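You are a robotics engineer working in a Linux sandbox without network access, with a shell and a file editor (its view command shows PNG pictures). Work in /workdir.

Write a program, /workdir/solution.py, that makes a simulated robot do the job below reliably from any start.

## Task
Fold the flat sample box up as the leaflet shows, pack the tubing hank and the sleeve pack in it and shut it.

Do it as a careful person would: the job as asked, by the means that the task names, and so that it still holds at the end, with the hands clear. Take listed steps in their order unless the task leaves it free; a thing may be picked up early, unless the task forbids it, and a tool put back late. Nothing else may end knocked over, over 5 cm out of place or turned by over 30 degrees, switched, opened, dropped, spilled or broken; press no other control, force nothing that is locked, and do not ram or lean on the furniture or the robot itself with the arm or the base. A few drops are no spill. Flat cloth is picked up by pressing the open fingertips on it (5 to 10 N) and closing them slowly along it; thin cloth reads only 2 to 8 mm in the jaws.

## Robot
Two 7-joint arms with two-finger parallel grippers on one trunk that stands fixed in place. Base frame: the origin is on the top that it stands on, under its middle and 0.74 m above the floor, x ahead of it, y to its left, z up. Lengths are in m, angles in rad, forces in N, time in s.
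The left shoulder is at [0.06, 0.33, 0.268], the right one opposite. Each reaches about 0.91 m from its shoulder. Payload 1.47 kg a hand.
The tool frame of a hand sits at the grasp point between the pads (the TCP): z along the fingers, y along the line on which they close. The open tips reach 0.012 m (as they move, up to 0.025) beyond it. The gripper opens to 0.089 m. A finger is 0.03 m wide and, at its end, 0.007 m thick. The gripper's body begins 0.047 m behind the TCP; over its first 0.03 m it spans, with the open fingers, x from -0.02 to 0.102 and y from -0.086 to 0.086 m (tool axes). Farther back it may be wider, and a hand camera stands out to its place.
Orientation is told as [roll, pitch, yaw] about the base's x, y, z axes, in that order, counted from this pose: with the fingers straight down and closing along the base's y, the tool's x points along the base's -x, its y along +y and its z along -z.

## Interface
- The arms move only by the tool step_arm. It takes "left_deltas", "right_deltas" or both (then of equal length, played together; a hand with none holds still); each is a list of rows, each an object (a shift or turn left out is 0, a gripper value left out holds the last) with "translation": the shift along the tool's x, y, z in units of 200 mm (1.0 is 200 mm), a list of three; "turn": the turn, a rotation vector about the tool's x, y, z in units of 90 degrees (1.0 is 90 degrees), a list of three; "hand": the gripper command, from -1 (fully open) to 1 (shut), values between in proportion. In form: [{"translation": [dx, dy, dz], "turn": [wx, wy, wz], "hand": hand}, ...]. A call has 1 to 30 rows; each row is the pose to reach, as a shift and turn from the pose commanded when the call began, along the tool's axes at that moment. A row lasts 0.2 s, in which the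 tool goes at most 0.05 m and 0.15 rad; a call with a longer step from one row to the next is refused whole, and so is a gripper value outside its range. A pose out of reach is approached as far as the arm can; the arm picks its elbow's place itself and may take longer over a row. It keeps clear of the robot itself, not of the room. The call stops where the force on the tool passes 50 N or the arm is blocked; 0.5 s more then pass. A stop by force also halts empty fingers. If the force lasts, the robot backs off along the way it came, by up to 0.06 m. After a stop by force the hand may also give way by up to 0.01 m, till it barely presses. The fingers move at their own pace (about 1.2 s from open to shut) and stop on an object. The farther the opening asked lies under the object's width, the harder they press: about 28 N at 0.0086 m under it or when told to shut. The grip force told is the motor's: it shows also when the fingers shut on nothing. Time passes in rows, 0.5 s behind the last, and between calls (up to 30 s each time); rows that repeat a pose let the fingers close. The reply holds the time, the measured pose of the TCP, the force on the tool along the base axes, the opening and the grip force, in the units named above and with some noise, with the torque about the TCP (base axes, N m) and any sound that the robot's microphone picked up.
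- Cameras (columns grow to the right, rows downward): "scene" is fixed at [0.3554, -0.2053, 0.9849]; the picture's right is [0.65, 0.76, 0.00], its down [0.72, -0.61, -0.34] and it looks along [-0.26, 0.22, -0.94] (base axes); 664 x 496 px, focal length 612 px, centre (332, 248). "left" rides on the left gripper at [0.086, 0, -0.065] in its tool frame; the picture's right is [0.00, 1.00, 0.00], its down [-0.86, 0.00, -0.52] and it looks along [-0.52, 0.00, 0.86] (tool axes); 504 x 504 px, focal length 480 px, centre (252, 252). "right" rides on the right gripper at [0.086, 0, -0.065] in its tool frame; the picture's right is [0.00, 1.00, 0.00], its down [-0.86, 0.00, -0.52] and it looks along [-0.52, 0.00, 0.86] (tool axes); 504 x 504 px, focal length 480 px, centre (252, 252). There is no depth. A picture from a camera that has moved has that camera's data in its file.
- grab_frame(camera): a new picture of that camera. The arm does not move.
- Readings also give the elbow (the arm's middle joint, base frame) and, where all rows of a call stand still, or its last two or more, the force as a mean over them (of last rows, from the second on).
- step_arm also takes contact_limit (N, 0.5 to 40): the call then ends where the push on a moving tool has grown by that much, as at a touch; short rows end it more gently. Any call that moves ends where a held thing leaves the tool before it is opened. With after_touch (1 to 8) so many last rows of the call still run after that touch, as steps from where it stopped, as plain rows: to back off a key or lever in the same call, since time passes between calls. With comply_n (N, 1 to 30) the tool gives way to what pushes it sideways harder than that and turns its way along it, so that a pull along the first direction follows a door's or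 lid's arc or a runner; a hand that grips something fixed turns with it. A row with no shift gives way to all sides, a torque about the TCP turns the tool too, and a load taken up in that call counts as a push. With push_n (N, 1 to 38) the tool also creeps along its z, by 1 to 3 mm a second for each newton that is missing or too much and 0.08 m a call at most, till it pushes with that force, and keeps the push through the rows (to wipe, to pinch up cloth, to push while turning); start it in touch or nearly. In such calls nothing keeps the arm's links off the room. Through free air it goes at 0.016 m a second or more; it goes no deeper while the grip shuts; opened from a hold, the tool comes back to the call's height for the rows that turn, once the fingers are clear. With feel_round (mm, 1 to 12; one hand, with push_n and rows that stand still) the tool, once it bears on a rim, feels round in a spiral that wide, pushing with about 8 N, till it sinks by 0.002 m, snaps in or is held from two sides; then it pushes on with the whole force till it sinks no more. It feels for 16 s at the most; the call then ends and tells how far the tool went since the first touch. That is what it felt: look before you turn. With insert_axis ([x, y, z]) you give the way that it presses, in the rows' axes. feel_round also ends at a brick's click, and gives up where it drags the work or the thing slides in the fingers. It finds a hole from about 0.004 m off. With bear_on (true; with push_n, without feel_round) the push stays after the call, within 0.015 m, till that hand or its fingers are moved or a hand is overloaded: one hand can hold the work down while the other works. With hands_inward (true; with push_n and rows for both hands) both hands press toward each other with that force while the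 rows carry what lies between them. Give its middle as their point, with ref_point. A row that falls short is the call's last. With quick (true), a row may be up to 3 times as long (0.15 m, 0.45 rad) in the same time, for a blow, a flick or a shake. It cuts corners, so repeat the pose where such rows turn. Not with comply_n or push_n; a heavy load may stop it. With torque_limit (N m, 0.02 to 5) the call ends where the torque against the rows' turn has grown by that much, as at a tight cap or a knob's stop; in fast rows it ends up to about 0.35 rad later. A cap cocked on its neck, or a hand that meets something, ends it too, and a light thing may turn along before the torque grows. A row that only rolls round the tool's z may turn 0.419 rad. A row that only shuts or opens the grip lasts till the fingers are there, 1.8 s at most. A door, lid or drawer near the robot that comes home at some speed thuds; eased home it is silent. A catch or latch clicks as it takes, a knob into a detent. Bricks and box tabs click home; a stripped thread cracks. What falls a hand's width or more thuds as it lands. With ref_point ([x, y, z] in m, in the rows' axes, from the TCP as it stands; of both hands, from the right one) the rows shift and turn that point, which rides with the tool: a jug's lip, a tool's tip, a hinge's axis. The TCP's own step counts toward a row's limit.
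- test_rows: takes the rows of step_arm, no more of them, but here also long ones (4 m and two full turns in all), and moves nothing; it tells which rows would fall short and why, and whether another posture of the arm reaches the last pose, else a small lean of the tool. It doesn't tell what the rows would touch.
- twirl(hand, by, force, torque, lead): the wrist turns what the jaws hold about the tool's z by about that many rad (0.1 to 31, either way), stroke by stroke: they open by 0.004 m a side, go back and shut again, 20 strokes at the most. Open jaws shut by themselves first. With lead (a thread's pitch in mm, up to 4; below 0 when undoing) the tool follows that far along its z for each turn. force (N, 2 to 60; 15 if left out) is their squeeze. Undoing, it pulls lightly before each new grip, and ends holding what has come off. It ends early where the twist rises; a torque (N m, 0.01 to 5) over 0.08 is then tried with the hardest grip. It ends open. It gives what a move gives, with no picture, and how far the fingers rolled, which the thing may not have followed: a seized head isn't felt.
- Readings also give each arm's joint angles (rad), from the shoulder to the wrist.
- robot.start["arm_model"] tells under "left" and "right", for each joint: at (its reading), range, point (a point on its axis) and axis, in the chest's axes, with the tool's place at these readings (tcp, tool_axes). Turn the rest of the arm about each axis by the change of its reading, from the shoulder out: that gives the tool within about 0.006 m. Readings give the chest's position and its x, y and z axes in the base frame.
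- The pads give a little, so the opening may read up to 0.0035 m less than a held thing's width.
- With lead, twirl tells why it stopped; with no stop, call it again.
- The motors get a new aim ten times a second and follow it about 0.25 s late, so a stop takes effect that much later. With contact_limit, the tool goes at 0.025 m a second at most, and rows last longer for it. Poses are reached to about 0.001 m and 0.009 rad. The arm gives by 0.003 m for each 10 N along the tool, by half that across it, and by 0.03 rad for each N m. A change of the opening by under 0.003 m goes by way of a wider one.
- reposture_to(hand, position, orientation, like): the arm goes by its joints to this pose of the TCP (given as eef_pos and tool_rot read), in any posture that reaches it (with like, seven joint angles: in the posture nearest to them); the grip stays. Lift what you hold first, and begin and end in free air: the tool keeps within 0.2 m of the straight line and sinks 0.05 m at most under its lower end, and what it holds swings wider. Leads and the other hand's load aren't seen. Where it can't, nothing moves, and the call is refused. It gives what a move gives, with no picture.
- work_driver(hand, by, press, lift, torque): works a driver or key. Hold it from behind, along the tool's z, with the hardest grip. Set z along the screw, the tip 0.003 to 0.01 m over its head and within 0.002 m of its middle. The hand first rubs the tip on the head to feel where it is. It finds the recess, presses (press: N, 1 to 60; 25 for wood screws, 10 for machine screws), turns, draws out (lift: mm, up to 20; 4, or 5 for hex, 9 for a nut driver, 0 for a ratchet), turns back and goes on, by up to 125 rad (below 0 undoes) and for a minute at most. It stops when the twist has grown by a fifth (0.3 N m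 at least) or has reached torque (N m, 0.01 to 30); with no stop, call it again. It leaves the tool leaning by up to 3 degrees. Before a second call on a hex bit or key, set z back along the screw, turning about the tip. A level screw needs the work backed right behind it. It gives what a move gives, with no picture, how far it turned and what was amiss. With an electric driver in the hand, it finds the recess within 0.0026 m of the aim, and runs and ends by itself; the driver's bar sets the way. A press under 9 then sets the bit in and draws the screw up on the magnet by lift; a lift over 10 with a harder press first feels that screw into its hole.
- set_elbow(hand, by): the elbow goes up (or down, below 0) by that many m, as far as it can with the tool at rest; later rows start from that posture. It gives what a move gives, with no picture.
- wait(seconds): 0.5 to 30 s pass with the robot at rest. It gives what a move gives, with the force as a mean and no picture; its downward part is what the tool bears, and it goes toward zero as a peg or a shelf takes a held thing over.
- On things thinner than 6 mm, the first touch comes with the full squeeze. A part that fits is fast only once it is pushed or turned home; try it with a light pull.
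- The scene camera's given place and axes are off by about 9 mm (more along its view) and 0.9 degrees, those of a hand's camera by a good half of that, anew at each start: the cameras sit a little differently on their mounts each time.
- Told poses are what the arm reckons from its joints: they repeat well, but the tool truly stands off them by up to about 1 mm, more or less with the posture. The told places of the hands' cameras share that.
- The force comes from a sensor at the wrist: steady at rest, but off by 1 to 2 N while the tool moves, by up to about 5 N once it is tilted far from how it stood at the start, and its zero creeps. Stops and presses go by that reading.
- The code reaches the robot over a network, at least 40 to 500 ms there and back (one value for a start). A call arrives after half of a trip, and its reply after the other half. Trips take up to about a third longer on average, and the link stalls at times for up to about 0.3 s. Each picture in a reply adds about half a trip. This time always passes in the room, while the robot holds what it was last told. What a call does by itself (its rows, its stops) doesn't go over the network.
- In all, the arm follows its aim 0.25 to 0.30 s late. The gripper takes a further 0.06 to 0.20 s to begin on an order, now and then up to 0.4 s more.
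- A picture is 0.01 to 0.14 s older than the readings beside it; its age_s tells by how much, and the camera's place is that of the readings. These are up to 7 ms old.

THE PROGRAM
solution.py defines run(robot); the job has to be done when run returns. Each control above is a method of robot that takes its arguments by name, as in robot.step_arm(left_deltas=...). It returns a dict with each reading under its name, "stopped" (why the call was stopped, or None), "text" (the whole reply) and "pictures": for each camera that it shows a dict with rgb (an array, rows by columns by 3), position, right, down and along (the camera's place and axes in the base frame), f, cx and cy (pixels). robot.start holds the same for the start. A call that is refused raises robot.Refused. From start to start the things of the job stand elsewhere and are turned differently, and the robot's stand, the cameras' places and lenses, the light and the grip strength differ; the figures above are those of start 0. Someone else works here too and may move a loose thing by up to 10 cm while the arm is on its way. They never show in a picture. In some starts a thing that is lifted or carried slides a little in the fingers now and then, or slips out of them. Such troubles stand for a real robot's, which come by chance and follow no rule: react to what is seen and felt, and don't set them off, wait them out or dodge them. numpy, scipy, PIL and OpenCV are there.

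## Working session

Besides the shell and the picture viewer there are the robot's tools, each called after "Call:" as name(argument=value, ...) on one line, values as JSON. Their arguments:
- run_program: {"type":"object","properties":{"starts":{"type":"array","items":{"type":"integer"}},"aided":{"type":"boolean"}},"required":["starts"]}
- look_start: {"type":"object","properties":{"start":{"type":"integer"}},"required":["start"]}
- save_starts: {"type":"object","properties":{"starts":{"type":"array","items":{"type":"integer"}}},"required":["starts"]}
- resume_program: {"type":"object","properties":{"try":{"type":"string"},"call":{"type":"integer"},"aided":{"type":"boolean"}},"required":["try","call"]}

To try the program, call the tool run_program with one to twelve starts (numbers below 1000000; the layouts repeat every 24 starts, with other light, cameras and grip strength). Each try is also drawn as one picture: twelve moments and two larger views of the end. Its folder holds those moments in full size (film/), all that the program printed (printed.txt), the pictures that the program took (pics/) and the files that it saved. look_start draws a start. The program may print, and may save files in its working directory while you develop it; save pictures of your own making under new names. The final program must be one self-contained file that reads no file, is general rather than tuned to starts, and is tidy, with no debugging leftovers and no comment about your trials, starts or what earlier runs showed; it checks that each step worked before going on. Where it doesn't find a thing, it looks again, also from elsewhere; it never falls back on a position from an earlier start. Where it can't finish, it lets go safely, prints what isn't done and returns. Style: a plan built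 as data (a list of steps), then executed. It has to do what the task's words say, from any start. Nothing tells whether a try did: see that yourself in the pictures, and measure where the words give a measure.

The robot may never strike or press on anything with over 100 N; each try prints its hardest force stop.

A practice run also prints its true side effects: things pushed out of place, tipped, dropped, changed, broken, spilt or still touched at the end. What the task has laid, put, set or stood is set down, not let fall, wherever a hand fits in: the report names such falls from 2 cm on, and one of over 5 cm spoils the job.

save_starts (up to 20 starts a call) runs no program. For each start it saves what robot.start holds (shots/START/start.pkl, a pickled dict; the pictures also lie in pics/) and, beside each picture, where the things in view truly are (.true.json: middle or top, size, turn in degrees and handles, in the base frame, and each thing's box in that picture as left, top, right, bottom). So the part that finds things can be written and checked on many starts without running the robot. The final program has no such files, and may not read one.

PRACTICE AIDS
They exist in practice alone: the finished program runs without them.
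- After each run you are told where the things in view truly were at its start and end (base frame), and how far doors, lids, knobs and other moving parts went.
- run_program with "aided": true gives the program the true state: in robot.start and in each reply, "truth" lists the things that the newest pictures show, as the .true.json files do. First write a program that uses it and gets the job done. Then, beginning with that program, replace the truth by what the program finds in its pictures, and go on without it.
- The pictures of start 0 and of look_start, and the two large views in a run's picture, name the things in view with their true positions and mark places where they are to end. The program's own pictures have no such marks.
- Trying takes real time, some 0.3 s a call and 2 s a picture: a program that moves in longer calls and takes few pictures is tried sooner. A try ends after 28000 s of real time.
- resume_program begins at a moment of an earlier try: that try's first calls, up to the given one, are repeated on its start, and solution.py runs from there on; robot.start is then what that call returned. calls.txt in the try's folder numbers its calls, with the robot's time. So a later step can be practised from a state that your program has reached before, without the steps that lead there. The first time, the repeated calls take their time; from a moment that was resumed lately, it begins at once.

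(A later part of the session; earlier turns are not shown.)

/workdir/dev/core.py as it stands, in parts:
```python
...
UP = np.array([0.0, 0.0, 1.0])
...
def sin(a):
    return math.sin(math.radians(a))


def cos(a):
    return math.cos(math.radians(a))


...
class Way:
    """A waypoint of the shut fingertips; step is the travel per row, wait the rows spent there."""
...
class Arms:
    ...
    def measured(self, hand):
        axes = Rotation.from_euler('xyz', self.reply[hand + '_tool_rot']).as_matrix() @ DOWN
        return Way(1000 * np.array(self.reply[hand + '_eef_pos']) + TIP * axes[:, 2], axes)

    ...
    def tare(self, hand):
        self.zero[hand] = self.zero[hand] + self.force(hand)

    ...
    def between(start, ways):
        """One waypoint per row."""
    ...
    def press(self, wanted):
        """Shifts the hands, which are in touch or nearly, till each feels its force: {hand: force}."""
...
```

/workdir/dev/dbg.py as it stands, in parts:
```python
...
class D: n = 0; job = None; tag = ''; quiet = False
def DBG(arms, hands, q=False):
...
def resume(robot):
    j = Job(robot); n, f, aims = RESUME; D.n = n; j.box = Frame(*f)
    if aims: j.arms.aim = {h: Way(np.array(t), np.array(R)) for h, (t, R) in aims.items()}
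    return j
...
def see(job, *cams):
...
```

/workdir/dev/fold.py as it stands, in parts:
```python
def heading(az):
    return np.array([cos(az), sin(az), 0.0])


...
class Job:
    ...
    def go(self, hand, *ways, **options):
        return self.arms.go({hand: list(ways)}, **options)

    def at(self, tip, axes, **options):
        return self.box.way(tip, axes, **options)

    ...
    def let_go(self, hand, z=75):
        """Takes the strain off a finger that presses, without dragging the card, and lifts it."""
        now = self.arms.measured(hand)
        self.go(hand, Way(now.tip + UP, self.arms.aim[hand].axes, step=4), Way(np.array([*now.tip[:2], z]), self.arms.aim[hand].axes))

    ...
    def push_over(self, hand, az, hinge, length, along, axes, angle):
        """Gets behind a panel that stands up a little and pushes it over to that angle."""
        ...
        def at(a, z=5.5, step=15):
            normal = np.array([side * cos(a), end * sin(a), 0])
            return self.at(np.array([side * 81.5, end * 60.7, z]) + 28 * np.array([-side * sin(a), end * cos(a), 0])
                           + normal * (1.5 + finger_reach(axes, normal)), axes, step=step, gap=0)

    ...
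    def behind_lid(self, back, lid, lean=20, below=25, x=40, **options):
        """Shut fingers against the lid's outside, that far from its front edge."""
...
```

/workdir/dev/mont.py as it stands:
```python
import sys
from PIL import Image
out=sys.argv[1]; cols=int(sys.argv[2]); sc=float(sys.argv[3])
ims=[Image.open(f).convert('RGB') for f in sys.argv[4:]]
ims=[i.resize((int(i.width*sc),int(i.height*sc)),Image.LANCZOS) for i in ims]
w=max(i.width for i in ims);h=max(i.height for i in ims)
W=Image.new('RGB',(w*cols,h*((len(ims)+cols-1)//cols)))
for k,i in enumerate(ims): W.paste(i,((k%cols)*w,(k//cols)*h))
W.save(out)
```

```bash
cd /workdir; cat dev/dbg.py; cat dev/x16.py; cat dev/mk.sh dev/last.sh dev/sum.sh; cat dev/chk.py; ls runs/067_start15 runs/067_start15/film
```

```text
# ---- DEV
np.set_printoptions(precision=1, suppress=True)
LOG = open('log.txt', 'w')
def log(*a): print(*a, file=LOG, flush=True)
SHORT = {'right side': 'RS', 'left side': 'LS', 'right front ear': 'RFE', 'left front ear': 'LFE', 'right back ear': 'RBE', 'left back ear': 'LBE',
         'front wall': 'FW', 'wall top': 'WT', 'inner wall': 'IW', 'back wall': 'BW', 'lid': 'LID', 'lid flap': 'FLAP', 'right lid wing': 'RW', 'left lid wing': 'LW'}
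STATE = open('state.txt', 'w')
DATA = open('data.txt', 'w')
class D: n = 0; job = None; tag = ''; quiet = False
def DBG(arms, hands, q=False):
    D.n += 1; f = getattr(D.job, 'box', None) or Frame(); r = arms.reply
    s = f"#{D.n} {r['time']:.0f}s {D.tag}"; D.tag = ''
    for h in hands:
        m = arms.measured(h)
        s += f" | {h[0]} {f.to_local(m.tip)} e{(m.tip - arms.aim[h].tip) @ f.axes} F{arms.force(h) @ f.axes} g{arms.gap(h):.1f}"
        print(repr((D.n, h, [float(v) for v in r[h + '_joint angles']], (m.tip - arms.aim[h].tip).round(2).tolist(), rotvec(m.axes @ arms.aim[h].axes.T).round(4).tolist(), arms.force(h).tolist(), list(r[h + '_wrist_torque']), m.tip.round(2).tolist(), m.axes[:, 2].round(4).tolist())), file=DATA, flush=True)
        if q or abs(r[h + "_joint angles"][0]) > 2 or r[h + "_joint angles"][5] < 0: s += ' q' + str(np.round(np.degrees(r[h + '_joint angles'])).astype(int))
    extra = [l[:230] for l in r['text'].split('\n') if not l.startswith(('left_', 'right_', 'chest', 'time', 'stops so', 'left joints', 'right joints'))]
    log(s.replace('  ', ' ').replace('  ', ' ').replace('[ ', '['), *extra); keep(D.job)
def keep(job):
    f = job.box or Frame()
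    print(repr((D.n, [float(f.x), float(f.y), float(f.yaw)], {h: (w.tip.tolist(), w.axes.tolist()) for h, w in job.arms.aim.items()})), file=STATE, flush=True)
def resume(robot):
    j = Job(robot); n, f, aims = RESUME; D.n = n; j.box = Frame(*f)
    if aims: j.arms.aim = {h: Way(np.array(t), np.array(R)) for h, (t, R) in aims.items()}
    return j
def truth_frame(truth):
    t = [t for t in truth if t['name'] == 'flat sample box']
    if not t: return None
    t = t[0]; f = Frame(1000 * t['centre'][0], 1000 * t['centre'][1], t['yaw'])
    return f
def see(job, *cams):
    out = {}; f = None
    for c in cams:
        r = job.robot.grab_frame(camera=c); D.n += 1
        for t in r.get('truth', []):
            n = t['name'].replace('flat sample box ', '')
            if n in SHORT: out[SHORT[n]] = round(t['now'])
            if n == 'flat sample box': f = truth_frame([t]); out['box'] = (np.round(job.box.to_local(1000 * np.array(t['centre']))).tolist(), round(wrap(t['yaw'] - job.box.yaw)), t['tilt'])
    log(f'#{D.n} SEE', ' '.join(f'{k}={v}' for k, v in sorted(out.items()))); keep(job)
    return f
MODELS = {'left': {'point': [[0.06, 0.33, 0.0], [0.06, 0.33, 0.0], [0.0168, 0.3661, 0.2876], [0.0567, 0.3335, 0.2977], [0.3275, 0.1122, 0.2663], [0.3275, 0.1122, 0.2663], [0.3863, 0.064, 0.1693]], 'axis': [[0.0, 0.0, -1.0], [0.6409, 0.7676, 0.0], [0.1476, -0.1232, -0.9814], [0.6327, 0.7744, -0.0021], [-0.7366, 0.6027, 0.307], [0.6331, 0.774, -0.0004], [-0.0002, 0.0007, 1.0]], 'at': [0.69569, -0.19338, -0.01082, 2.07624, -0.00175, 1.25821, -2.45585]}, 'right': {'point': [[0.06, -0.33, 0.0], [0.06, -0.33, 0.0], [0.0391, -0.2806, 0.2881], [0.0887, -0.2966, 0.2944], [0.4092, -0.4172, 0.2166], [0.4092, -0.4172, 0.2166], [0.4795, -0.4465, 0.1196]], 'axis': [[0.0, 0.0, 1.0], [0.9209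, 0.3897, 0.0], [-0.0713, 0.1684, 0.9831], [0.3194, 0.9376, -0.1375], [0.8338, -0.347, -0.4293], [0.384, 0.9233, -0.0006], [0.0009, -0.001, -1.0]], 'at': [-1.17042, -0.18396, 0.8505, 2.14117, 0.15219, 1.12574, 2.74924]}}
def run(robot):
    j = Job(robot); j.box = truth_frame(robot.start['truth']); a = j.arms; A = attitude
    ext = j.box.to_base([(*p, 0) for v in PANELS.values() for p in v[3]])[:, 0].max(); SIDES_PLACE = Frame(float(np.clip(ext - 50, 240, 285)), 0, 90)
    a.swing('left', Way(np.array([310., 130, 130]), A(0))); a.swing('right', Way(np.array([310., -190, 130]), A(0)))
    j.crease_ear(); see(j, 'left')
    j.slide_by_ear(SIDES_PLACE); j.box = see(j, 'left')
    for s in (1, -1):
        j.raise_side(s); see(j, HAND_AT[s])
        j.fold_ears(s); j.box = see(j, HAND_AT[s])
        j.let_go(HAND_AT[-s], 70)
        if s > 0: j.go('right', j.at([-140, 0, 110], A(195)))
    j.go('right', j.at([-100, -150, 110], A(-90)))
    j.travel('left', j.at([5, 26, 0], A(60, 32, 60)), 110); j.hold_down('left', (5, 26), A(60, 32, 60), -90)
    j.raise_front_wall(); j.box = see(j, 'right')
    j.roll_in(); j.box = see(j, 'right')
    j.press_tabs(); j.let_go('left', 100); j.travel('left', Way(np.array([300., 280, 160]), A(30))); j.box = see(j, 'right')
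    j.slide_by_wall(Frame(285, -35, 55), LID_PLACE); j.box = see(j, 'right')
    j.travel('left', j.at([-125, 172, 0], A(165), gap=0)); j.travel('right', j.at([40, 150, 0], A(0, 28, 0), gap=0))
    j.fold_wing(-1); see(j, 'left')
    j.let_go('right', 60); j.go('right', j.at([25, 110, 75], A(0, 28, -90))); j.travel('left', j.at([25, 275, 80], A(75)))
    j.fold_flap(); see(j, 'left')
    j.let_go('right', 75); j.travel('right', j.at([130, 172, 80], A(15))); j.travel('left', j.at([-40, 180, 80], A(180, 28, 180)))
    j.fold_wing(1); j.box = see(j, 'right')
    j.let_go('left', 75)
    j.travel('right', j.at([20, -8, 0], A(-90, 20, -90), gap=0)); j.travel('left', j.on_flap(0, 60, gap=26))
    j.raise_back_wall()
    j.let_go('right', 75); j.box = see(j, 'right')
    R = A(-90, 15, -90); p = np.array([30, -58 - 15.5 * cos(15), 44 - 15.5 * sin(15)])
    j.go('right', j.at(p + 30 * UP, R), j.at(p + 4 * UP, R, wait=2)); a.tare('right'); j.go('right', j.at(p - 2 * UP, R, step=2, wait=1))
    a.press({'right': 25 * UP - 4 * heading(90)})
    j.go('left', *[j.behind_lid(t, 0, x=40 - (t - 30) * 2 / 3, step=15) for t in range(30, 91, 10)]); see(j, 'right')
    def push(lid, **o): return j.behind_lid(88, lid, 20 + lid / 9, 30, 0, **o)
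    j.go('left', *[push(t, step=8) for t in range(5, 41, 5)]); see(j, 'right')
    j.go('left', *[push(t, step=8) for t in range(45, 66, 5)]); see(j, 'right')
    j.go('left', *[push(t, step=3) for t in range(70, 81, 5)]); see(j, 'right')
    j.go('left', *[push(t, step=2, wait=1) for t in (85, 90, 91)]); see(j, 'right')
    j.let_go('right', 90); j.let_go('left', 120); see(j, 'right', 'scene')
#!/bin/bash
# mk.sh experiment.py [run call]
cd /workdir
{ cat dev/core.py dev/model.py dev/fold.py dev/dbg.py
if [ -n "$2" ]; then echo "RESUME = $(grep "^($3, " $(find runs/$2* -name state.txt) | tail -1)"; fi
cat $1; } > solution.py
python3 -m py_compile solution.py; date
#!/bin/bash
# last.sh [from-line] : logs of the newest run (all its starts)
n=$(ls /workdir/runs | tail -1 | cut -c1-3)
for d in /workdir/runs/${n}_*; do echo $d; tail -n +${1:-1} $d/log.txt | cut -c1-${2:-210}; done; date
#!/bin/bash
# sum.sh [first call] : SEE lines (changes only) and events of the newest run
python3 - "$@" <<'P'
import sys,glob,re,os
first=int(sys.argv[1]) if len(sys.argv)>1 else 0
n=sorted(os.listdir('/workdir/runs'))[-1][:3]
for d in sorted(glob.glob(f'/workdir/runs/{n}_*')):
    print(d[-12:]); last={}; L=open(d+'/log.txt').read().split('\n'); out=[]
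    for l in L:
        m=re.match(r'#(\d+)',l); show=not m or int(m.group(1))>=first
        if ' SEE ' in l:
            kv=dict(re.findall(r'(\w+)=(-?\d+)',l)); ch=' '.join(f'{k}{v}' for k,v in kv.items() if abs(int(v)-int(last.get(k,0)))>1)
            last.update({k:v for k,v in kv.items() if abs(int(v)-int(last.get(k,0)))>1})
            b=re.search(r'box=\(\[(.*?), (.*?), (.*?)\], (.*?), (.*?)\)',l)
            off=b and (abs(float(b[1]))>1 or abs(float(b[2]))>1 or abs(float(b[4]))>1 or float(b[5])>1)
            if show and (ch or off): out.append(l.split()[0]+' '+ch+(f' box({float(b[1]):.0f},{float(b[2]):.0f},{b[4]},t{b[5]})' if off else ''))
        elif show and re.search('heard|reach|limit|blocked|NOTE',l): out.append(l.split()[0]+' '+re.search('(heard|out of reach|passed its|blocked|NOTE).{0,110}|$',l)[0])
    print(' | '.join(out)); print('  last:',L[-2][:170])
P
date
"""offline clearance + IK checks"""
import sys, pickle; sys.path.insert(0, '/workdir/dev')
exec(open('/workdir/dev/core.py').read()); exec(open('/workdir/dev/model.py').read())
from kin import Kin
np.set_printoptions(precision=1, suppress=True)
def tip_len(gap):
    s = (gap / 2 - 44.46 + 35.465) / 55
    return 55 * math.sqrt(1 - s * s) + 59.098 + 61.5 - 149.8
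def hand_boxes(gap=0):
    g = gap / 2; d = tip_len(0) - tip_len(gap); B = []
    for s in (1, -1):
        def y(a, b): return sorted((s * a, s * b))
        B += [('pad', (-15.5, 15.5), y(g, g + 6.5), (d, d + 40)), ('stem', (-8, 8), y(g, g + 12.5), (d + 8, d + 40))]
        for k in range(4): B.append(('widen', (-10, 10), y(g + 4 * k, g + 12.5 + 4.4 * (k + .5)), (d + 40 + 4.5 * k, d + 44.5 + 4.5 * k)))
        B.append(('knuckle', (-17, 17), y(0, 52 + g * .77), (58 + d, 100)))
    B += [('body', (-20, 20), (-53, 53), (68, 102)), ('body2', (-37, 37), (-53, 53), (100, 175)), ('cam', (35, 102), (-22, 22), (84, 125)),
          ('blackbox', (-58, -35), (-20, 20), (100, 147)), ('wrist', (-45, 45), (-45, 45), (175, 300))]
    return [(n, np.array([x[0], yy[0], -h[1]]), np.array([x[1], yy[1], -h[0]])) for n, x, yy, h in B]
def hand_points(way, gap=0):
    P = []; N = []
    for n, lo, hi in hand_boxes(gap):
        ax = [np.linspace(lo[i], hi[i], max(2, int((hi[i] - lo[i]) / 5) + 1)) for i in range(3)]
        G = np.stack(np.meshgrid(*ax, indexing='ij'), -1).reshape(-1, 3)
        G = G[((G == lo) | (G == hi)).any(1)]; P.append(G); N += [n] * len(G)
    return np.concatenate(P) @ way.axes.T + way.tip, np.array(N)
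def poly_dist(P, poly):
    A = np.array(poly, float); Bv = np.roll(A, -1, 0) - A
    D = P[:, None] - A; t = np.clip((D * Bv).sum(-1) / (Bv * Bv).sum(-1), 0, 1)
    d = np.linalg.norm(D - t[..., None] * Bv, axis=-1).min(1)
    c = Bv[:, 0] * D[..., 1] - Bv[:, 1] * D[..., 0]
    return np.where((c >= 0).all(1) | (c <= 0).all(1), 0, d)
def vs_box(way, angles, gap=0, thr=10):
    P, N = hand_points(way, gap); out = {}
    for name in PANELS:
        R, t = panel_pose(name, angles); L = (P - t) @ R
        d = np.hypot(poly_dist(L[:, :2], PANELS[name][3]), np.maximum(np.abs(L[:, 2] - 1.5) - 1.5, 0))
        if d.min() < thr: out[name] = f'{d.min():.1f}{N[d.argmin()]}'
    if P[:, 2].min() < thr: out['table'] = f'{P[:, 2].min():.1f}{N[P[:, 2].argmin()]}'
    return out
def vs_hand(a, b, ga=0, gb=0):
    P, N = hand_points(a, ga); L = (P - b.tip) @ b.axes; best = (1e9,)
    for n, lo, hi in hand_boxes(gb):
        d = np.linalg.norm(np.maximum(np.maximum(lo - L, L - hi), 0), axis=1)
        best = min(best, (round(float(d.min()), 1), str(N[d.argmin()]), n))
    return best
START = pickle.load(open('/workdir/shots/0/start.pkl', 'rb')); KIN = {h: Kin(START, h) for h in HANDS}
def ik(h, way, q=None, iters=200, null=0.05):
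    k = KIN[h]; p = (way.tip - TIP * way.axes[:, 2]) / 1000; mid = k.lim.mean(1); half = (k.lim[:, 1] - k.lim[:, 0]) / 2
    seeds = [q] if q is not None else [np.array([a, -0.7, b, 2.4, 0, 1.3, c]) for a in (-.5, .8) for b in (0, .8) for c in (-2, 0, 2)]
    best = None
    for q in seeds:
        q = np.array(q, float)
        for it in range(iters):
            t, R, P, A = k.fk(q); e = np.r_[p - t, 0.3 * rotvec(way.axes @ R.T)]
            J = np.r_[np.cross(A, t - P).T, 0.3 * A.T]; Ji = J.T @ np.linalg.inv(J @ J.T + 1e-4 * np.eye(6))
            dq = Ji @ e + (np.eye(7) - Ji @ J) @ (-((q - mid) / half) ** 7) * (null if it < iters - 10 else 0)
            q = np.clip(q + dq * min(1, 0.3 / (np.abs(dq).max() + 1e-9)), k.lim[:, 0], k.lim[:, 1])
        m = np.degrees(np.minimum(q - k.lim[:, 0], k.lim[:, 1] - q)); ok = np.linalg.norm(e) < 1e-3
        if best is None or (ok, m.min()) > best[0]: best = ((ok, m.min()), q, int(m.argmin()) + 1, P[3])
    return best
def W(tip, *att): return Way(np.array(tip, float), attitude(*att))
def reach(h, box, way):
    (ok, m), q, j, el = ik(h, box.way(way.tip, way.axes), iters=60)
    return f"{'ok' if ok else 'NO'} margin {m:.0f} j{j} q{np.round(np.degrees(q)).astype(int)}"
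runs/067_start15:
calls.txt
data.txt
film
film.png
log.txt
pics
printed.txt
solution.py
state.txt

runs/067_start15/film:
00_0s.png
01_7s.png
02_18s.png
03_26s.png
04_32s.png
05_38s.png
06_51s.png
07_57s.png
08_63s.png
09_68s.png
10_79s.png
11_79s.png
```

```bash
cd /workdir; cut -c1-230 runs/067_start15/log.txt | tail -22; tail -5 runs/067_start15/printed.txt | cut -c1-400
```

```text
#15 SEE BW=0 FW=0 IW=0 LBE=0 LFE=0 LID=0 LS=0 LW=0 RBE=0 RFE=22 RS=0 WT=0 box=([1.0, -1.0, 2.0], 0, 0)
#16 38s | l [100.7 -77.9 21.6] e[-0.3 0.2 0.8] F[-0. 0.1 -0.3] g30.0
#17 39s | l [100.2 -76.7 23.7] e[-0.8 1.4 2.9] F[0.2 0.8 2.2] g4.7
#18 42s | l [99.7 -77.3 24. ] e[-1.3 0.8 3.2] F[-0.6 1.6 7.8] g4.4
#19 45s | l [99.4 -75.2 26.7] e[-1.6 2.9 5.9] F[0. 0.1 0. ] g30.0
#20 46s | l [100.9 -140.6 68.3] e[-0.1 0.4 -0.1] F[0.5 0.1 -0.2] g30.0
#21 SEE BW=0 FLAP=0 FW=0 IW=0 LBE=0 LFE=0 LID=0 LS=0 LW=0 RFE=24 RS=0 WT=0 box=([-1.0, 14.0, 2.0], 1, 0)
#22 47s | r [-146.2 50.3 110.5] e[0.9 0.1 0.5] F[-0.5 -0.8 -0.2] g0.0 q[116 -57 -52 160 128 -51 -71]
#23 51s | r [-26.5 20.2 109.9] e[0. 0. 0.] F[-1.4 0.1 0.3] g0.0 q[52 -19 -9 158 43 39 75]
#24 52s | l [98.9 -156.5 110.6] e[-0.4 -0.2 0.6] F[0.2 -0.1 -0.3] g0.0
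#25 54s | l [145.3 20.3 110.3] e[0. 0. 0.] F[0.1 0.1 -0.2] g0.0 q[36 -36 10 164 8 51 115]
#26 56s | r [-25.5 20.1 14.9] e[0.5 0.1 0.1] F[-1.1 0.1 -0.2] g0.0
#27 58s | r [-25.2 19.7 10. ] e[0.8 -0.3 2.2] F[-1.6 1.7 6.5] g0.0
#28 59s | r [-25.2 19.7 9.5] e[2.9 -6.2 12. ] F[-4.6 -0.8 29.9] g0.0
#29 60s | r [-25.1 19.7 9.5] e[1.8 -6.1 12.5] F[-6.2 0.3 31.4] g0.0
#30 63s | l [143.6 19.6 2.3] e[-0.5 -0.4 -0.2] F[-0.1 0.1 -0.1] g0.0
#31 66s | l [136.4 20.1 -0.3] e[1.2 0.1 0.7] F[4.7 0.5 5.1] g0.0
#32 67s | l [135.8 20.1 0.2] e[6. 2.7 -1.7] F[12.7 0.4 2.4] g0.0
#33 68s | l [135.7 20.1 0.2] e[7.2 3.1 -2. ] F[14.3 1.4 3.4] g0.0
#34 72s | l [118.2 19.9 33. ] e[4.1 2.9 0.5] F[11.4 6.3 10.5] g0.0
#35 74s | r [-25.1 19.5 9.6] e[0.8 -3.2 6.4] F[-4.8 0.5 17. ] g0.0
#36 79s | l [81.3 19.7 28.8] e[9.7 -0.3 8.6] F[1.2 -0.2 0.2] g0.0 stopped in row 26 (right hand): the force on the tool passed its limit at 50 N (the readings are from after the stop); the commanded pose is now the measured one
    return self.arms.go({hand: list(ways)}, **options)
           ~~~~~~~~~~~~^^^^^^^^^^^^^^^^^^^^^^^^^^^^^^^
  File "solution.py", line 170, in go
    raise Failed('a move fell short: ' + stopped)
<run_path>.Failed: a move fell short: stopped in row 26 (right hand): the force on the tool passed its limit at 50 N (the readings are from after the stop); the commanded pose is now the measured one
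```

```bash
cd /workdir; python3 dev/mont.py tmp/m.png 2 1 runs/067_start15/film/09_68s.png runs/067_start15/film/10_79s.png; tail -3 runs/067_start15/data.txt | cut -c1-400; grep -n "" runs/067_start15/calls.txt | tail -3 | cut -c1-300
```

```text
(34, 'left', [0.609, -0.271, 0.274, 2.883, 0.143, 0.538, 2.07], [-2.93, 4.03, 0.47], [0.0117, 0.0094, -0.0048], [-6.46, 11.280000000000001, 10.48], [0.04, 0.14, -0.11], [247.07, 116.79, 33.0], [-0.0094, 0.0117, -0.9999])
(35, 'right', [1.007, 0.045, -0.166, 2.707, 1.26, 0.508, 0.798], [3.23, 0.91, 6.41], [-0.0006, -0.007, -0.0031], [-0.43999999999999995, -4.85, 16.990000000000002], [-0.1, -0.24, -0.18], [249.91, -26.49, 9.64], [-0.2117, 0.4496, -0.8678])
(36, 'left', [0.597, -0.161, 0.356, 2.8, 0.108, 0.501, 2.175], [0.13, 9.66, 8.61], [0.0053, 0.0007, -0.0019], [0.14, 1.1800000000000002, 0.18], [-0.06, -0.08, 0.02], [247.88, 79.93, 28.8], [-0.0007, 0.0053, -1.0])
34:34 72.5 s step_arm
35:35 73.7 s step_arm
36:36 79.4 s step_arm
```

View /workdir/tmp/m.png

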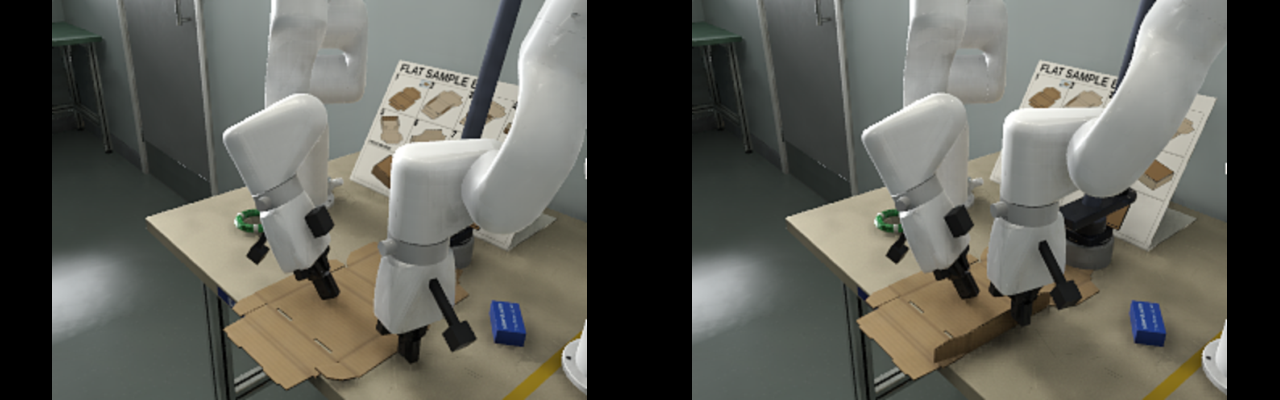

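```bash
cd /workdir; cat > dev/x17.py <<'E'
def run(robot):
    j = resume(robot); a = j.arms; A = attitude
    orig = a.go
    def slow(paths, **o):
        ways = a.between(a.aim['left'], paths['left'])
        for k in range(0, len(ways), 4):
            orig({'left': [replace(w, step=50) for w in ways[k:k + 4]]}, **o)
            DBG(a, ['right'], q=True); D.n -= 1
            if k > 34: raise SystemExit
    a.go = slow
    try: j.push_over('left', 0, 81.5, 39, 20, A(-15), 164)
    except SystemExit: pass
E
sh dev/mk.sh dev/x17.py 067_start15 35
```

```text
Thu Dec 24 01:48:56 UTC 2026
```

Call:
resume_program(try="runs/067_start15", call=35, aided=true)

```text
start 15: the program ran to its end; ended at 88 s after 10 calls; force stops 0; side effects: flat box is still touched; flat box right side is still touched; picture: runs/068_start15/film.png
truly, at the start (base frame, m): flat sample box middle [0.168, -0.083, 0.002], turned 84.0 degrees; tubing hank middle [0.203, -0.314, 0.009], turned -82.0 degrees; flat sample box inside top [0.167, -0.082, 0.003], turned 84.0 degrees; sleeve pack middle [0.09, 0.188, 0.013], turned -140.0 degrees; flat sample box inner wall middle [0.297, -0.095, 0.002], turned to 0.0 degrees (shut 90.0, open 0.0); flat sample box wall top middle [0.275, -0.093, 0.002], turned to -0.0 degrees (shut 90.0, open 0.0); flat sample box right front ear middle [0.263, 0.01, 0.002], turned to -0.0 degrees (shut 90.0, open 0.0); flat sample box front wall middle [0.252, -0.091, 0.002], turned to -0.0 degrees (shut 90.0, open 0.0); flat sample box left front ear middle [0.243, -0.191, 0.002], turned to -0.0 degrees (shut 90.0, open 0.0); flat sample box right side middle [0.178, 0.018, 0.002], turned to 0.0 degrees (shut 90.0, open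 0.0); flat sample box left side middle [0.159, -0.183, 0.002], turned to 0.0 degrees (shut 90.0, open 0.0); flat sample box right back ear middle [0.095, 0.026, 0.002], turned to 0.0 degrees (shut 90.0, open 0.0); flat sample box back wall middle [0.085, -0.075, 0.002], turned to -0.0 degrees (shut 90.0, open 0.0); flat sample box left back ear middle [0.076, -0.175, 0.002], turned to 0.0 degrees (shut 90.0, open 0.0)
truly, at the end (base frame, m): flat sample box middle [0.27, -0.002, 0.001], turned 91.0 degrees; tubing hank middle [0.203, -0.314, 0.009], turned -82.0 degrees; flat sample box inside top [0.268, -0.002, 0.003], turned 91.0 degrees; sleeve pack middle [0.09, 0.188, 0.013], turned -140.0 degrees; flat sample box right side middle [0.269, 0.061, 0.009], turned to 156.8 degrees (shut 90.0, open 0.0); flat sample box right back ear middle [0.199, 0.068, 0.028], turned to -64.2 degrees (shut 90.0, open 0.0); flat sample box left side middle [0.271, -0.103, 0.002], turned to 0.3 degrees (shut 90.0, open 0.0); flat sample box back wall middle [0.186, -0.003, 0.002], turned to 0.2 degrees (shut 90.0, open 0.0); flat sample box right front ear middle [0.34, 0.071, 0.029], turned to -64.2 degrees (shut 90.0, open 0.0); flat sample box left back ear middle [0.188, -0.104, 0.002], turned to 1.3 degrees (shut 90.0, open 0.0); flat sample box front wall middle [0.354, -0.001, 0.002], turned to -0.0 degrees (shut 90.0, open 0.0); flat sample box left front ear middle [0.356, -0.102, 0.002], turned to 0.2 degrees (shut 90.0, open 0.0); flat sample box wall top middle [0.377, -0.001, 0.001], turned to -0.8 degrees (shut 90.0, open 0.0); flat sample box right lid wing middle [0.104, 0.087, 0.002], turned to 0.0 degrees (shut 90.0, open 0.0); flat sample box inner wall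 middle [0.399, -0.001, 0.001], turned to -0.0 degrees (shut 90.0, open 0.0); flat sample box lid middle [0.108, -0.004, 0.002], turned to 0.3 degrees (shut 90.0, open 0.0)
truly, parts that move: flat sample box inner wall turns from 90 (shut) to 0 (open) degrees: 0 at the start, 0 to 0 on the way, -0 at the end; flat sample box wall top turns from 90 (shut) to 0 (open) degrees: -0 at the start, -0.8 to -0 on the way, -0.8 at the end; flat sample box right front ear turns from 90 (shut) to 0 (open) degrees: -0 at the start, -64.2 to 52.2 on the way, -64.2 at the end; flat sample box front wall turns from 90 (shut) to 0 (open) degrees: -0 at the start, -0 to 0.2 on the way, -0 at the end; flat sample box left front ear turns from 90 (shut) to 0 (open) degrees: -0 at the start, -0 to 0.2 on the way, 0.2 at the end; flat sample box right side turns from 90 (shut) to 0 (open) degrees: 0 at the start, -0.4 to 156.8 on the way, 156.8 at the end; flat sample box left side turns from 90 (shut) to 0 (open) degrees: 0 at the start, 0 to 0.3 on the way, 0.3 at the end; flat sample box right back ear turns from 90 (shut) to 0 (open) degrees: 0 at the start, -64.2 to 0.7 on the way, -64.2 at the end
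```

```bash
cd /workdir; sh dev/last.sh
```

```text
/workdir/runs/068_start15
#36 75s | l [135.7 19.8 32.4] e[0. -0.2 -0.5] F[0.3 0.3 -0.2] g0.0
#37 75s | r [-25.2 19.4 9.5] e[0.8 -3.3 6.3] F[-5.2 1.8 16. ] g0.0 q[58 3 -10 155 72 29 46]
#37 77s | l [135.2 20.4 4.2] e[0. 0.4 -0.8] F[0.2 -0. -0.1] g0.0
#38 77s | r [-25.1 19.4 9.5] e[0.9 -3.3 6.3] F[-5.2 1.8 15.9] g0.0 q[58 3 -10 155 72 29 46]
#38 78s | l [125.4 20.3 17.2] e[1.1 0.3 -1. ] F[2.8 0.3 -1.1] g0.0
#39 78s | r [-25.1 19.4 9.5] e[0.9 -3.3 6.3] F[-5.4 1.6 16. ] g0.0 q[58 3 -10 155 72 29 46]
#39 80s | l [111.5 20.2 26.6] e[0.6 0.2 -0.9] F[4.7 1.1 1.1] g0.0
#40 80s | r [-25.1 19.4 9.5] e[0.9 -3.3 6.3] F[-5.3 1.7 15.7] g0.0 q[58 3 -10 155 72 29 46]
#40 81s | l [96.9 20.1 29.7] e[1.5 0.1 -1.5] F[4.2 0.5 -1.5] g0.0
#41 81s | r [-25.1 19.4 9.5] e[0.9 -3.3 6.3] F[-5.2 1.6 15.8] g0.0 q[58 3 -10 155 72 29 46]
#41 82s | l [79. 20.1 27.5] e[0.4 0.1 0.5] F[3.8 0.2 1.6] g0.0
#42 82s | r [-25.7 19.5 9.5] e[0.3 -3.3 6.3] F[-6.5 1.8 16.7] g0.0 q[58 3 -10 155 72 29 46]
#42 84s | l [73.8 20.3 23.4] e[0.9 0.3 1.7] F[5.7 1.6 5. ] g0.0
#43 84s | r [-25.6 19.5 9.5] e[0.4 -3.3 6.3] F[-6.4 1.9 16.9] g0.0 q[58 3 -10 155 72 29 46]
#43 85s | l [71.7 20.1 20.8] e[1.1 0.1 2.3] F[6.9 2.3 7.9] g0.0
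#44 85s | r [-25.6 19.5 9.5] e[0.4 -3.3 6.3] F[-6.4 1.8 16.8] g0.0 q[58 3 -10 155 72 29 46]
#44 87s | l [69.7 20.1 18.5] e[1.1 0.1 3.4] F[8.8 3.2 12. ] g0.0
#45 87s | r [-25.6 19.5 9.5] e[0.4 -3.3 6.3] F[-6.4 1.8 16.8] g0.0 q[58 3 -10 155 72 29 46]
#45 88s | l [67.4 20.1 14.6] e[0.3 0.1 3.1] F[6.3 3.2 10. ] g0.0
#46 88s | r [-25.6 19.5 9.5] e[0.4 -3.3 6.3] F[-6. 1.9 16.7] g0.0 q[58 3 -10 155 72 29 46]
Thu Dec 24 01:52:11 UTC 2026
```

```bash
cd /workdir; cat > dev/x17.py <<'E'
def run(robot):
    j = resume(robot); a = j.arms; A = attitude
    orig = a.go
    def slow(paths, **o):
        ways = a.between(a.aim['left'], paths['left'])
        for k0, k1 in ((0, 23), (23, 27), (27, 31)):
            try: orig({'left': [replace(w, step=50) for w in ways[k0:k1]]}, **o)
            except Failed: k1 = 99
            DBG(a, ['right'], q=True); D.n -= 1; see(j, 'left')
            if k1 > 30: raise SystemExit
    a.go = slow
    try: j.push_over('left', 0, 81.5, 39, 20, A(-15), 164)
    except SystemExit: pass
E
sh dev/mk.sh dev/x17.py 067_start15 35; cut -c1-200 runs/066_start15/log.txt | tail -4
```

```text
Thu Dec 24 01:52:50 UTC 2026
#29 64s | l [136. 19.3 0.2] e[7.5 2.7 -1.3] F[14.3 1.5 3.3] g0.0
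#30 68s | l [118.3 19.3 32.6] e[4.3 2.6 0.8] F[12.1 6.2 10.7] g0.0
#31 70s | r [-25.8 20.2 9.2] e[-0.3 -2. 4.3] F[-5.1 -0.6 16.5] g0.0 q[159 -23 -104 147 142 -7 -4]
#32 75s | l [80.4 20. 29. ] e[8.8 0. 8.8] F[1.1 0. 0.3] g0.0 stopped in row 26 (right hand): the force on the tool passed its limit at 50 N (the readings are from after the stop); the commanded pose i
```

Call:
resume_program(try="runs/067_start15", call=35, aided=true)

```text
start 15: the program ran to its end; ended at 82 s after 6 calls; force stops 0; side effects: flat box is still touched; flat box right side is still touched; picture: runs/069_start15/film.png
truly, at the start (base frame, m): flat sample box middle [0.168, -0.083, 0.002], turned 84.0 degrees; tubing hank middle [0.203, -0.314, 0.009], turned -82.0 degrees; flat sample box inside top [0.167, -0.082, 0.003], turned 84.0 degrees; sleeve pack middle [0.09, 0.188, 0.013], turned -140.0 degrees; flat sample box inner wall middle [0.297, -0.095, 0.002], turned to 0.0 degrees (shut 90.0, open 0.0); flat sample box wall top middle [0.275, -0.093, 0.002], turned to -0.0 degrees (shut 90.0, open 0.0); flat sample box right front ear middle [0.263, 0.01, 0.002], turned to -0.0 degrees (shut 90.0, open 0.0); flat sample box front wall middle [0.252, -0.091, 0.002], turned to -0.0 degrees (shut 90.0, open 0.0); flat sample box left front ear middle [0.243, -0.191, 0.002], turned to -0.0 degrees (shut 90.0, open 0.0); flat sample box right side middle [0.178, 0.018, 0.002], turned to 0.0 degrees (shut 90.0, open 0.0); flat sample box left side middle [0.159, -0.183, 0.002], turned to 0.0 degrees (shut 90.0, open 0.0); flat sample box right back ear middle [0.095, 0.026, 0.002], turned to 0.0 degrees (shut 90.0, open 0.0); flat sample box back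 wall middle [0.085, -0.075, 0.002], turned to -0.0 degrees (shut 90.0, open 0.0); flat sample box left back ear middle [0.076, -0.175, 0.002], turned to 0.0 degrees (shut 90.0, open 0.0)
truly, at the end (base frame, m): flat sample box middle [0.27, -0.002, 0.001], turned 91.0 degrees; tubing hank middle [0.203, -0.314, 0.009], turned -82.0 degrees; flat sample box inside top [0.268, -0.002, 0.003], turned 91.0 degrees; sleeve pack middle [0.09, 0.188, 0.013], turned -140.0 degrees; flat sample box right side middle [0.269, 0.064, 0.014], turned to 141.4 degrees (shut 90.0, open 0.0); flat sample box right back ear middle [0.187, 0.067, 0.018], turned to -14.3 degrees (shut 90.0, open 0.0); flat sample box left side middle [0.271, -0.103, 0.002], turned to 0.2 degrees (shut 90.0, open 0.0); flat sample box back wall middle [0.186, -0.003, 0.002], turned to 0.1 degrees (shut 90.0, open 0.0); flat sample box left back ear middle [0.188, -0.104, 0.002], turned to 1.3 degrees (shut 90.0, open 0.0); flat sample box right front ear middle [0.353, 0.069, 0.019], turned to -15.9 degrees (shut 90.0, open 0.0); flat sample box front wall middle [0.354, -0.001, 0.002], turned to -0.0 degrees (shut 90.0, open 0.0); flat sample box left front ear middle [0.356, -0.102, 0.002], turned to 0.2 degrees (shut 90.0, open 0.0); flat sample box wall top middle [0.376, -0.001, 0.001], turned to -0.8 degrees (shut 90.0, open 0.0); flat sample box right lid wing middle [0.104, 0.087, 0.002], turned to 0.0 degrees (shut 90.0, open 0.0); flat sample box inner wall middle [0.399, 0.0, 0.001], turned to -0.0 degrees (shut 90.0, open 0.0); flat sample box lid middle [0.108, -0.004, 0.002], turned to 0.3 degrees (shut 90.0, open 0.0)
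truly, parts that move: flat sample box inner wall turns from 90 (shut) to 0 (open) degrees: 0 at the start, 0 to 0 on the way, -0 at the end; flat sample box wall top turns from 90 (shut) to 0 (open) degrees: -0 at the start, -0.8 to -0 on the way, -0.8 at the end; flat sample box right front ear turns from 90 (shut) to 0 (open) degrees: -0 at the start, -15.9 to 24 on the way, -15.9 at the end; flat sample box front wall turns from 90 (shut) to 0 (open) degrees: -0 at the start, -8.6 to 0.1 on the way, -0 at the end; flat sample box left front ear turns from 90 (shut) to 0 (open) degrees: -0 at the start, -0 to 0.2 on the way, 0.2 at the end; flat sample box right side turns from 90 (shut) to 0 (open) degrees: 0 at the start, 0 to 141.4 on the way, 141.4 at the end; flat sample box left side turns from 90 (shut) to 0 (open) degrees: 0 at the start, 0 to 0.2 on the way, 0.2 at the end; flat sample box right back ear turns from 90 (shut) to 0 (open) degrees: 0 at the start, -14.3 to 0.7 on the way, -14.3 at the end
```

```bash
cd /workdir; sh dev/last.sh
```

```text
/workdir/runs/069_start15
#36 79s | l [86.7 21.2 29.7] e[3.8 1.2 0.2] F[11.2 1.8 5.3] g0.0
#37 79s | r [-25. 19.5 10.9] e[0.9 -3.2 7.7] F[-6.5 2.7 20.1] g0.0 q[58 2 -10 155 72 29 46]
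#37 SEE BW=2 FW=-9 IW=0 LBE=2 LFE=0 LID=0 LS=0 RBE=0 RFE=24 RS=112 RW=0 WT=-1 box=([-0.0, -1.0, 3.0], 0, 2)
#38 81s | l [74.5 20.1 23.4] e[1. 0.1 1. ] F[5.3 1.3 4.9] g0.0
#39 81s | r [-25.8 19.8 9.6] e[0.2 -3. 6.4] F[-6.9 2.1 16.5] g0.0 q[58 3 -10 155 72 29 46]
#39 SEE BW=0 FW=0 IW=0 LBE=1 LFE=0 LID=0 LS=0 RBE=-3 RFE=-2 RS=136 RW=0 WT=-1 box=([-1.0, -1.0, 1.0], 0, 0)
#40 82s | l [72.6 20.2 21.3] e[1.4 0.2 1.9] F[7.2 2.8 6.1] g0.0
#41 82s | r [-25.8 19.7 9.6] e[0.2 -3.1 6.4] F[-6.8 1.8 16.7] g0.0 q[58 3 -10 155 72 29 46]
#41 SEE BW=0 FW=0 IW=0 LBE=1 LFE=0 LID=0 LS=0 RBE=-14 RFE=-15 RS=141 RW=0 WT=-1 box=([-1.0, -1.0, 1.0], 0, 0)
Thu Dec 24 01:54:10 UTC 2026
```

```bash
cd /workdir; for s in 3 9 2; do echo S$s; awk -F'[# ]' '$2>=93 && $2<=109' runs/067_start$s/log.txt | sed 's/ LID=[-0-9]*//; s/ BW=[-0-9]*//; s/ [LR]W=[-0-9]*//g; s/ FLAP=[-0-9]*//' | cut -c1-150; done
```

```text
S3
#93 230s | r [0.2 -139.4 59.4] e[0.2 1.2 -0.6] F[0. 0. -0.4] g0.0
#94 SEE FW=41 IW=4 LBE=90 LFE=90 LS=86 RBE=89 RFE=90 RS=87 WT=50 box=([-0.0, -1.0, 1.0], 0, 0)
#95 237s | r [-10.4 -58.2 38.7] e[-0.4 -0.7 0.2] F[-0. -2.8 0.3] g33.5
#96 240s | r [-10.1 -52.1 28.8] e[-0.1 0. 0.8] F[0.2 -1.1 3.6] g33.3
#97 242s | r [-9.1 -53.1 20.4] e[0.9 0.3 3.2] F[0.6 0.8 7.1] g26.7
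#98 245s | r [-10.2 -53.2 15.6] e[-0.2 2.3 4.6] F[0.6 -0.4 -0.1] g26.7 stopped in row 7 (right hand): the held thing left the tool; the commanded pose
#99 246s | l [5.3 25.7 10.2] e[-6. 1.1 10.9] F[0.1 5.7 34.3] g0.0 q[-34 -38 98 165 -41 -24 -91]
#100 248s | r [-8.3 -54.6 14. ] e[1.7 0.9 3. ] F[0.6 1.1 1.6] g26.5 stopped in row 2 (right hand): the held thing left the tool; the commanded pose is
#101 250s | l [5.8 25.1 10.2] e[-5.5 0.5 10.9] F[1.3 6.5 35. ] g0.0 q[-34 -37 98 165 -42 -24 -92]
#102 250s | r [-10. -55. 10.8] e[0. 0.5 -0.2] F[1. 2.1 2.8] g25.5
#103 254s | r [-10.2 -50.2 2.4] e[-0.2 1.8 0.9] F[-1.7 4.3 7.5] g39.5
#104 SEE FW=85 IW=47 LBE=89 LFE=89 LS=88 RBE=89 RFE=89 RS=88 WT=80 box=([-1.0, -2.0, 1.0], 0, 0)
#105 257s | r [-10.1 -51.8 2.6] e[-0.1 5.2 -0.9] F[1.1 8.4 5. ] g38.7
#106 259s | r [-9.7 -53.4 2.3] e[0.3 6.6 -1.2] F[0.3 11.3 6.5] g38.7
#107 261s | r [-9.7 -54. 2.5] e[0.3 6.5 -1. ] F[0.2 9.9 6.1] g38.7
#108 262s | r [-9.7 -54.4 2.5] e[0.3 6.1 -1. ] F[0.3 9.2 5.8] g38.5
#109 264s | r [-9.8 -61.4 2.9] e[0.2 -0.4 -0.6] F[2.6 -0.6 0.6] g38.7
S9
#93 209s | r [0.4 -100.8 29.9] e[-0.6 -5. 3.4] F[-1.6 -7. 4.8] g0.0
#94 213s | r [-0.6 -140.1 59.6] e[-0.6 0.5 -0.4] F[-0.2 0.2 0.1] g0.0
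#95 SEE FW=41 IW=3 LBE=89 LFE=90 LS=85 RBE=90 RFE=90 RS=86 WT=50 box=([1.0, -0.0, 1.0], 0, 0)
#96 219s | r [-10.4 -58.2 38.8] e[-0.4 -0.7 0.3] F[-0. -2.1 -0.8] g33.6
#97 221s | r [-9.9 -53.3 29.6] e[0.1 -1.1 1.6] F[-0.2 -1.4 4.1] g33.2
#98 223s | r [-10.6 -54.3 26.9] e[-0.6 -0.9 9.7] F[-1.7 0.3 3.1] g27.6 stopped in row 5 (right hand): the held thing left the tool; the commanded pose
#99 224s | l [5.4 25.6 9.1] e[-5.4 1.9 10.5] F[2.1 8.8 36.7] g0.0 q[-34 -37 98 165 -42 -24 -92]
#100 226s | r [-9.4 -53.7 21.9] e[0.6 -0.2 4.7] F[-1.3 -0.6 -0.1] g28.0 stopped in row 3 (right hand): the held thing left the tool; the commanded pos
#101 227s | l [5.9 25.3 9. ] e[-4.9 1.6 10.4] F[1.8 8.9 36.9] g0.0 q[-34 -38 98 165 -42 -24 -91]
#102 228s | r [-8.6 -54.7 20.5] e[1.4 -1.3 3.3] F[-2. 0.3 6.7] g26.0
#103 229s | r [-9.7 -56.8 19.5] e[0.3 -1.3 8.5] F[-3.4 -1.9 4.4] g26.8 stopped in row 3 (right hand): the held thing left the tool; the commanded pose
#104 231s | l [5.9 26. 8.9] e[-4.9 2.2 10.3] F[2.9 10.7 38.9] g0.0 q[-34 -37 97 165 -43 -24 -92]
#105 232s | r [-8.4 -56.8 15.3] e[1.6 -1.3 4.3] F[-1.7 -2.4 7.5] g26.4
#106 236s | r [-8. -53.5 5.4] e[2. -1.5 3.9] F[0. -3.5 5.5] g33.6
#107 SEE FW=90 IW=42 LBE=89 LFE=90 LS=90 RBE=89 RFE=90 RS=90 WT=97 box=([-2.0, -5.0, 1.0], 0, 0)
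#108 238s | r [-8.1 -57.8 4.5] e[1.9 -0.8 1. ] F[1.5 -5. 0. ] g25.6
#109 240s | r [-8.2 -59.7 4.6] e[1.8 0.3 1.1] F[0.9 -3.2 1.4] g22.4
S2
#93 213s | r [0.9 -119.9 -1. ] e[0.3 -9.2 4.7] F[-1.1 -14. 1.7] g0.0
#94 217s | r [1.8 -98.8 28.9] e[1.2 -3.1 2.9] F[-0.7 -5.9 3. ] g0.0
#95 220s | r [0.5 -140.5 59.8] e[0.5 0.1 -0.2] F[-0.2 0.3 -0.2] g0.0
#96 SEE FW=40 IW=2 LBE=89 LFE=90 LS=86 RBE=89 RFE=89 RS=86 WT=50 box=([0.0, 0.0, 1.0], 0, 0)
#97 227s | r [-9.2 -58.3 39.2] e[0.8 -0.7 0.7] F[0.5 -2.8 -0.9] g33.1
#98 229s | r [-8.8 -53.2 30. ] e[1.2 -1. 2. ] F[-1. -2.3 3.4] g33.1
#99 231s | r [-10.2 -54.4 26.2] e[-0.2 -0.9 8.9] F[-2.3 -0.9 -0.1] g27.1 stopped in row 5 (right hand): the held thing left the tool; the commanded po
#100 232s | l [6.1 25.3 10. ] e[-5.7 2.2 10.1] F[3.7 8.7 39.1] g0.0 q[-35 -32 102 167 -25 -21 -107]
#101 234s | r [-7. -53.7 21.7] e[3. -0.3 4.5] F[-1.5 -1. 7.7] g30.0 stopped in row 4 (right hand): the held thing left the tool; the commanded pose is
#102 235s | l [5.8 24.6 10.1] e[-5.9 1.5 10.2] F[2.6 6.4 37.7] g0.0 q[-35 -32 102 166 -26 -20 -107]
#103 237s | r [-7.6 -55.7 21.4] e[2.4 -2.3 4.2] F[1.9 -0.5 5.4] g26.4
#104 238s | r [-9.5 -55.3 17.6] e[0.5 0.2 6.6] F[0.1 -0.3 0.3] g27.1 stopped in row 5 (right hand): the held thing left the tool; the commanded pose i
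#105 240s | l [6. 24.4 9.9] e[-5.8 1.3 10.1] F[1.9 8.1 38.2] g0.0 q[-35 -32 102 166 -26 -21 -106]
#106 241s | r [-8.2 -56.8 15.8] e[1.8 -1.3 4.8] F[0.7 0.9 1.8] g39.1 stopped in row 4 (right hand): the held thing left the tool; the commanded pose i
#107 243s | l [5.8 23.9 10.2] e[-5.9 0.7 10.3] F[2.7 6.3 38.3] g0.0 q[-35 -32 102 166 -26 -21 -106]
#108 244s | r [-9.2 -57.4 13.5] e[0.8 -1.9 2.5] F[1.1 -2.6 6.7] g26.0
#109 247s | r [-10.2 -53.4 2.9] e[-0.2 -1.4 1.4] F[-0.3 -1.1 6. ] g32.9
```

```bash
cd /workdir
awk -F'[# ]' '$2>=203' runs/067_start2/log.txt | sed 's/ [LR]FE=[-0-9]*//g; s/ q\[.*\]//' | cut -c1-170
```

```text
#203 443s | l [38.8 102.8 127.2] e[-1.2 -0.3 0.3] F[-0.5 1.5 0.9] g0.0
#204 445s | l [38.5 70.8 129.7] e[-1.5 0.6 0.8] F[-1.2 1.1 1.8] g0.0
#205 SEE BW=87 FLAP=90 FW=89 IW=96 LBE=89 LID=10 LS=88 RBE=89 RS=88 RW=86 WT=83 box=([0.0, 0.0, 2.0], 0, 0)
#206 448s | l [39.3 207.6 50.7] e[-0.7 -0. 0.3] F[-0.3 -0.2 1.9] g0.0
#207 450s | r [19.8 -7.6 75.4] e[-0.3 0.1 0.4] F[-0.5 0.1 0.5] g0.0
#208 SEE BW=38 FLAP=90 FW=89 IW=96 LBE=89 LID=1 LS=88 RBE=89 RS=88 RW=86 WT=83 box=([0.0, 0.0, 2.0], 0, 0)
#209 451s | r [30.3 -72.5 44. ] e[0.3 0.5 0. ] F[0. 0.1 -0.1] g0.0
#210 453s | r [30.7 -72.5 39.3] e[0.7 0.5 1.3] F[-1.4 -0.6 3.7] g0.0
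#211 455s | r [31.1 -72.3 38.5] e[6.5 3.2 9.5] F[0.3 -1.4 18.7] g0.0
#212 456s | r [30.7 -71.3 38.7] e[7.1 4.5 11.8] F[1.5 -3. 23.4] g0.0
#213 459s | l [-1.4 80.2 129.2] e[-1.4 0.2 -0. ] F[-0.5 1. 1.9] g0.0
#214 SEE BW=85 FLAP=90 FW=91 IW=96 LBE=89 LID=7 LS=88 LW=89 RS=88 RW=86 WT=83 box=([0.0, 1.0, 2.0], 0, 0)
#215 462s | l [-1.2 26.5 105.5] e[-1.2 0.7 0.4] F[-0.2 1.1 2.8] g0.0
#216 SEE BW=91 FLAP=90 FW=91 IW=96 LBE=90 LID=36 LW=89 RBE=90 RS=89 RW=86 WT=83 box=([0.0, 1.0, 2.0], 0, 0)
#217 463s | l [-1.5 0.5 75.5] e[-1.5 -0. 0.4] F[-0.2 1. 3.2] g0.0
#218 SEE BW=91 FLAP=90 FW=91 IW=96 LBE=90 LID=62 LW=89 RBE=90 RS=89 RW=86 WT=83 box=([0.0, 1.0, 2.0], 0, 0)
#219 466s | l [-1.7 -4.8 62.6] e[-1.7 3. 9.6] F[-6.9 13. 35. ] g0.0
#220 SEE BW=92 FLAP=95 FW=90 IW=89 LBE=109 LID=74 LW=89 RBE=109 RS=89 RW=86 WT=90 box=([0.0, 0.0, 1.0], 0, 0)
#221 467s | l [-1.9 -5.1 63.1] e[-1.9 5.1 27.3] F[-1.5 1.9 6.2] g0.0 stopped in row 3 (left hand): the force on the tool passed its limit at 56 N (the readings are from a
```

```bash
cd /workdir; cat > dev/x18.py <<'E'
def run(robot):
    j = resume(robot); a = j.arms; A = attitude
    R = A(-90, 15, -90); p = np.array([30, -53.3 - 15.5 * cos(15), 44.5 - 15.5 * sin(15)])
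    j.go('right', j.at(p + 30 * UP, R), j.at(p + 4 * UP, R, wait=2)); a.tare('right'); j.go('right', j.at(p - 2 * UP, R, step=2, wait=1))
    a.press({'right': 16 * UP - 2 * heading(90)})
    j.go('left', *[j.behind_lid(t, 0, x=40 - (t - 30) * 2 / 3, step=15) for t in range(30, 91, 10)])
    def push(lid, **o): return j.behind_lid(88, lid, 20 + lid / 9, 30, 0, **o)
    j.go('left', *[push(t, step=8) for t in range(5, 66, 5)]); see(j, 'right')
    j.go('left', *[push(t, step=2) for t in (70, 74)]); see(j, 'right')
    j.go('left', *[push(t, step=2, wait=1) for t in (77, 80)]); see(j, 'right')
    now = a.measured('right'); back = j.box.axes @ [0, -1, 0]
    j.go('right', Way(now.tip + 2 * UP, a.aim['right'].axes, step=3), Way(now.tip + 4 * UP + 25 * back, a.aim['right'].axes, step=8), Way(now.tip + 40 * UP + 50 * back, a.aim['right'].axes))
    see(j, 'right')
    j.go('left', *[push(t, step=2, wait=1) for t in (85, 88)]); see(j, 'right')
    j.go('left', *[push(t, step=1, wait=1) for t in (90, 91)]); see(j, 'right')
    j.go('left', *[push(t, step=4) for t in (85, 80, 70)]); see(j, 'right')
    j.let_go('left', 150); j.robot.wait(seconds=5); D.n += 1; see(j, 'right', 'scene')
E
sh dev/mk.sh dev/x18.py 067_start2 208
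```

```text
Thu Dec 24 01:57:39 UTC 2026
```

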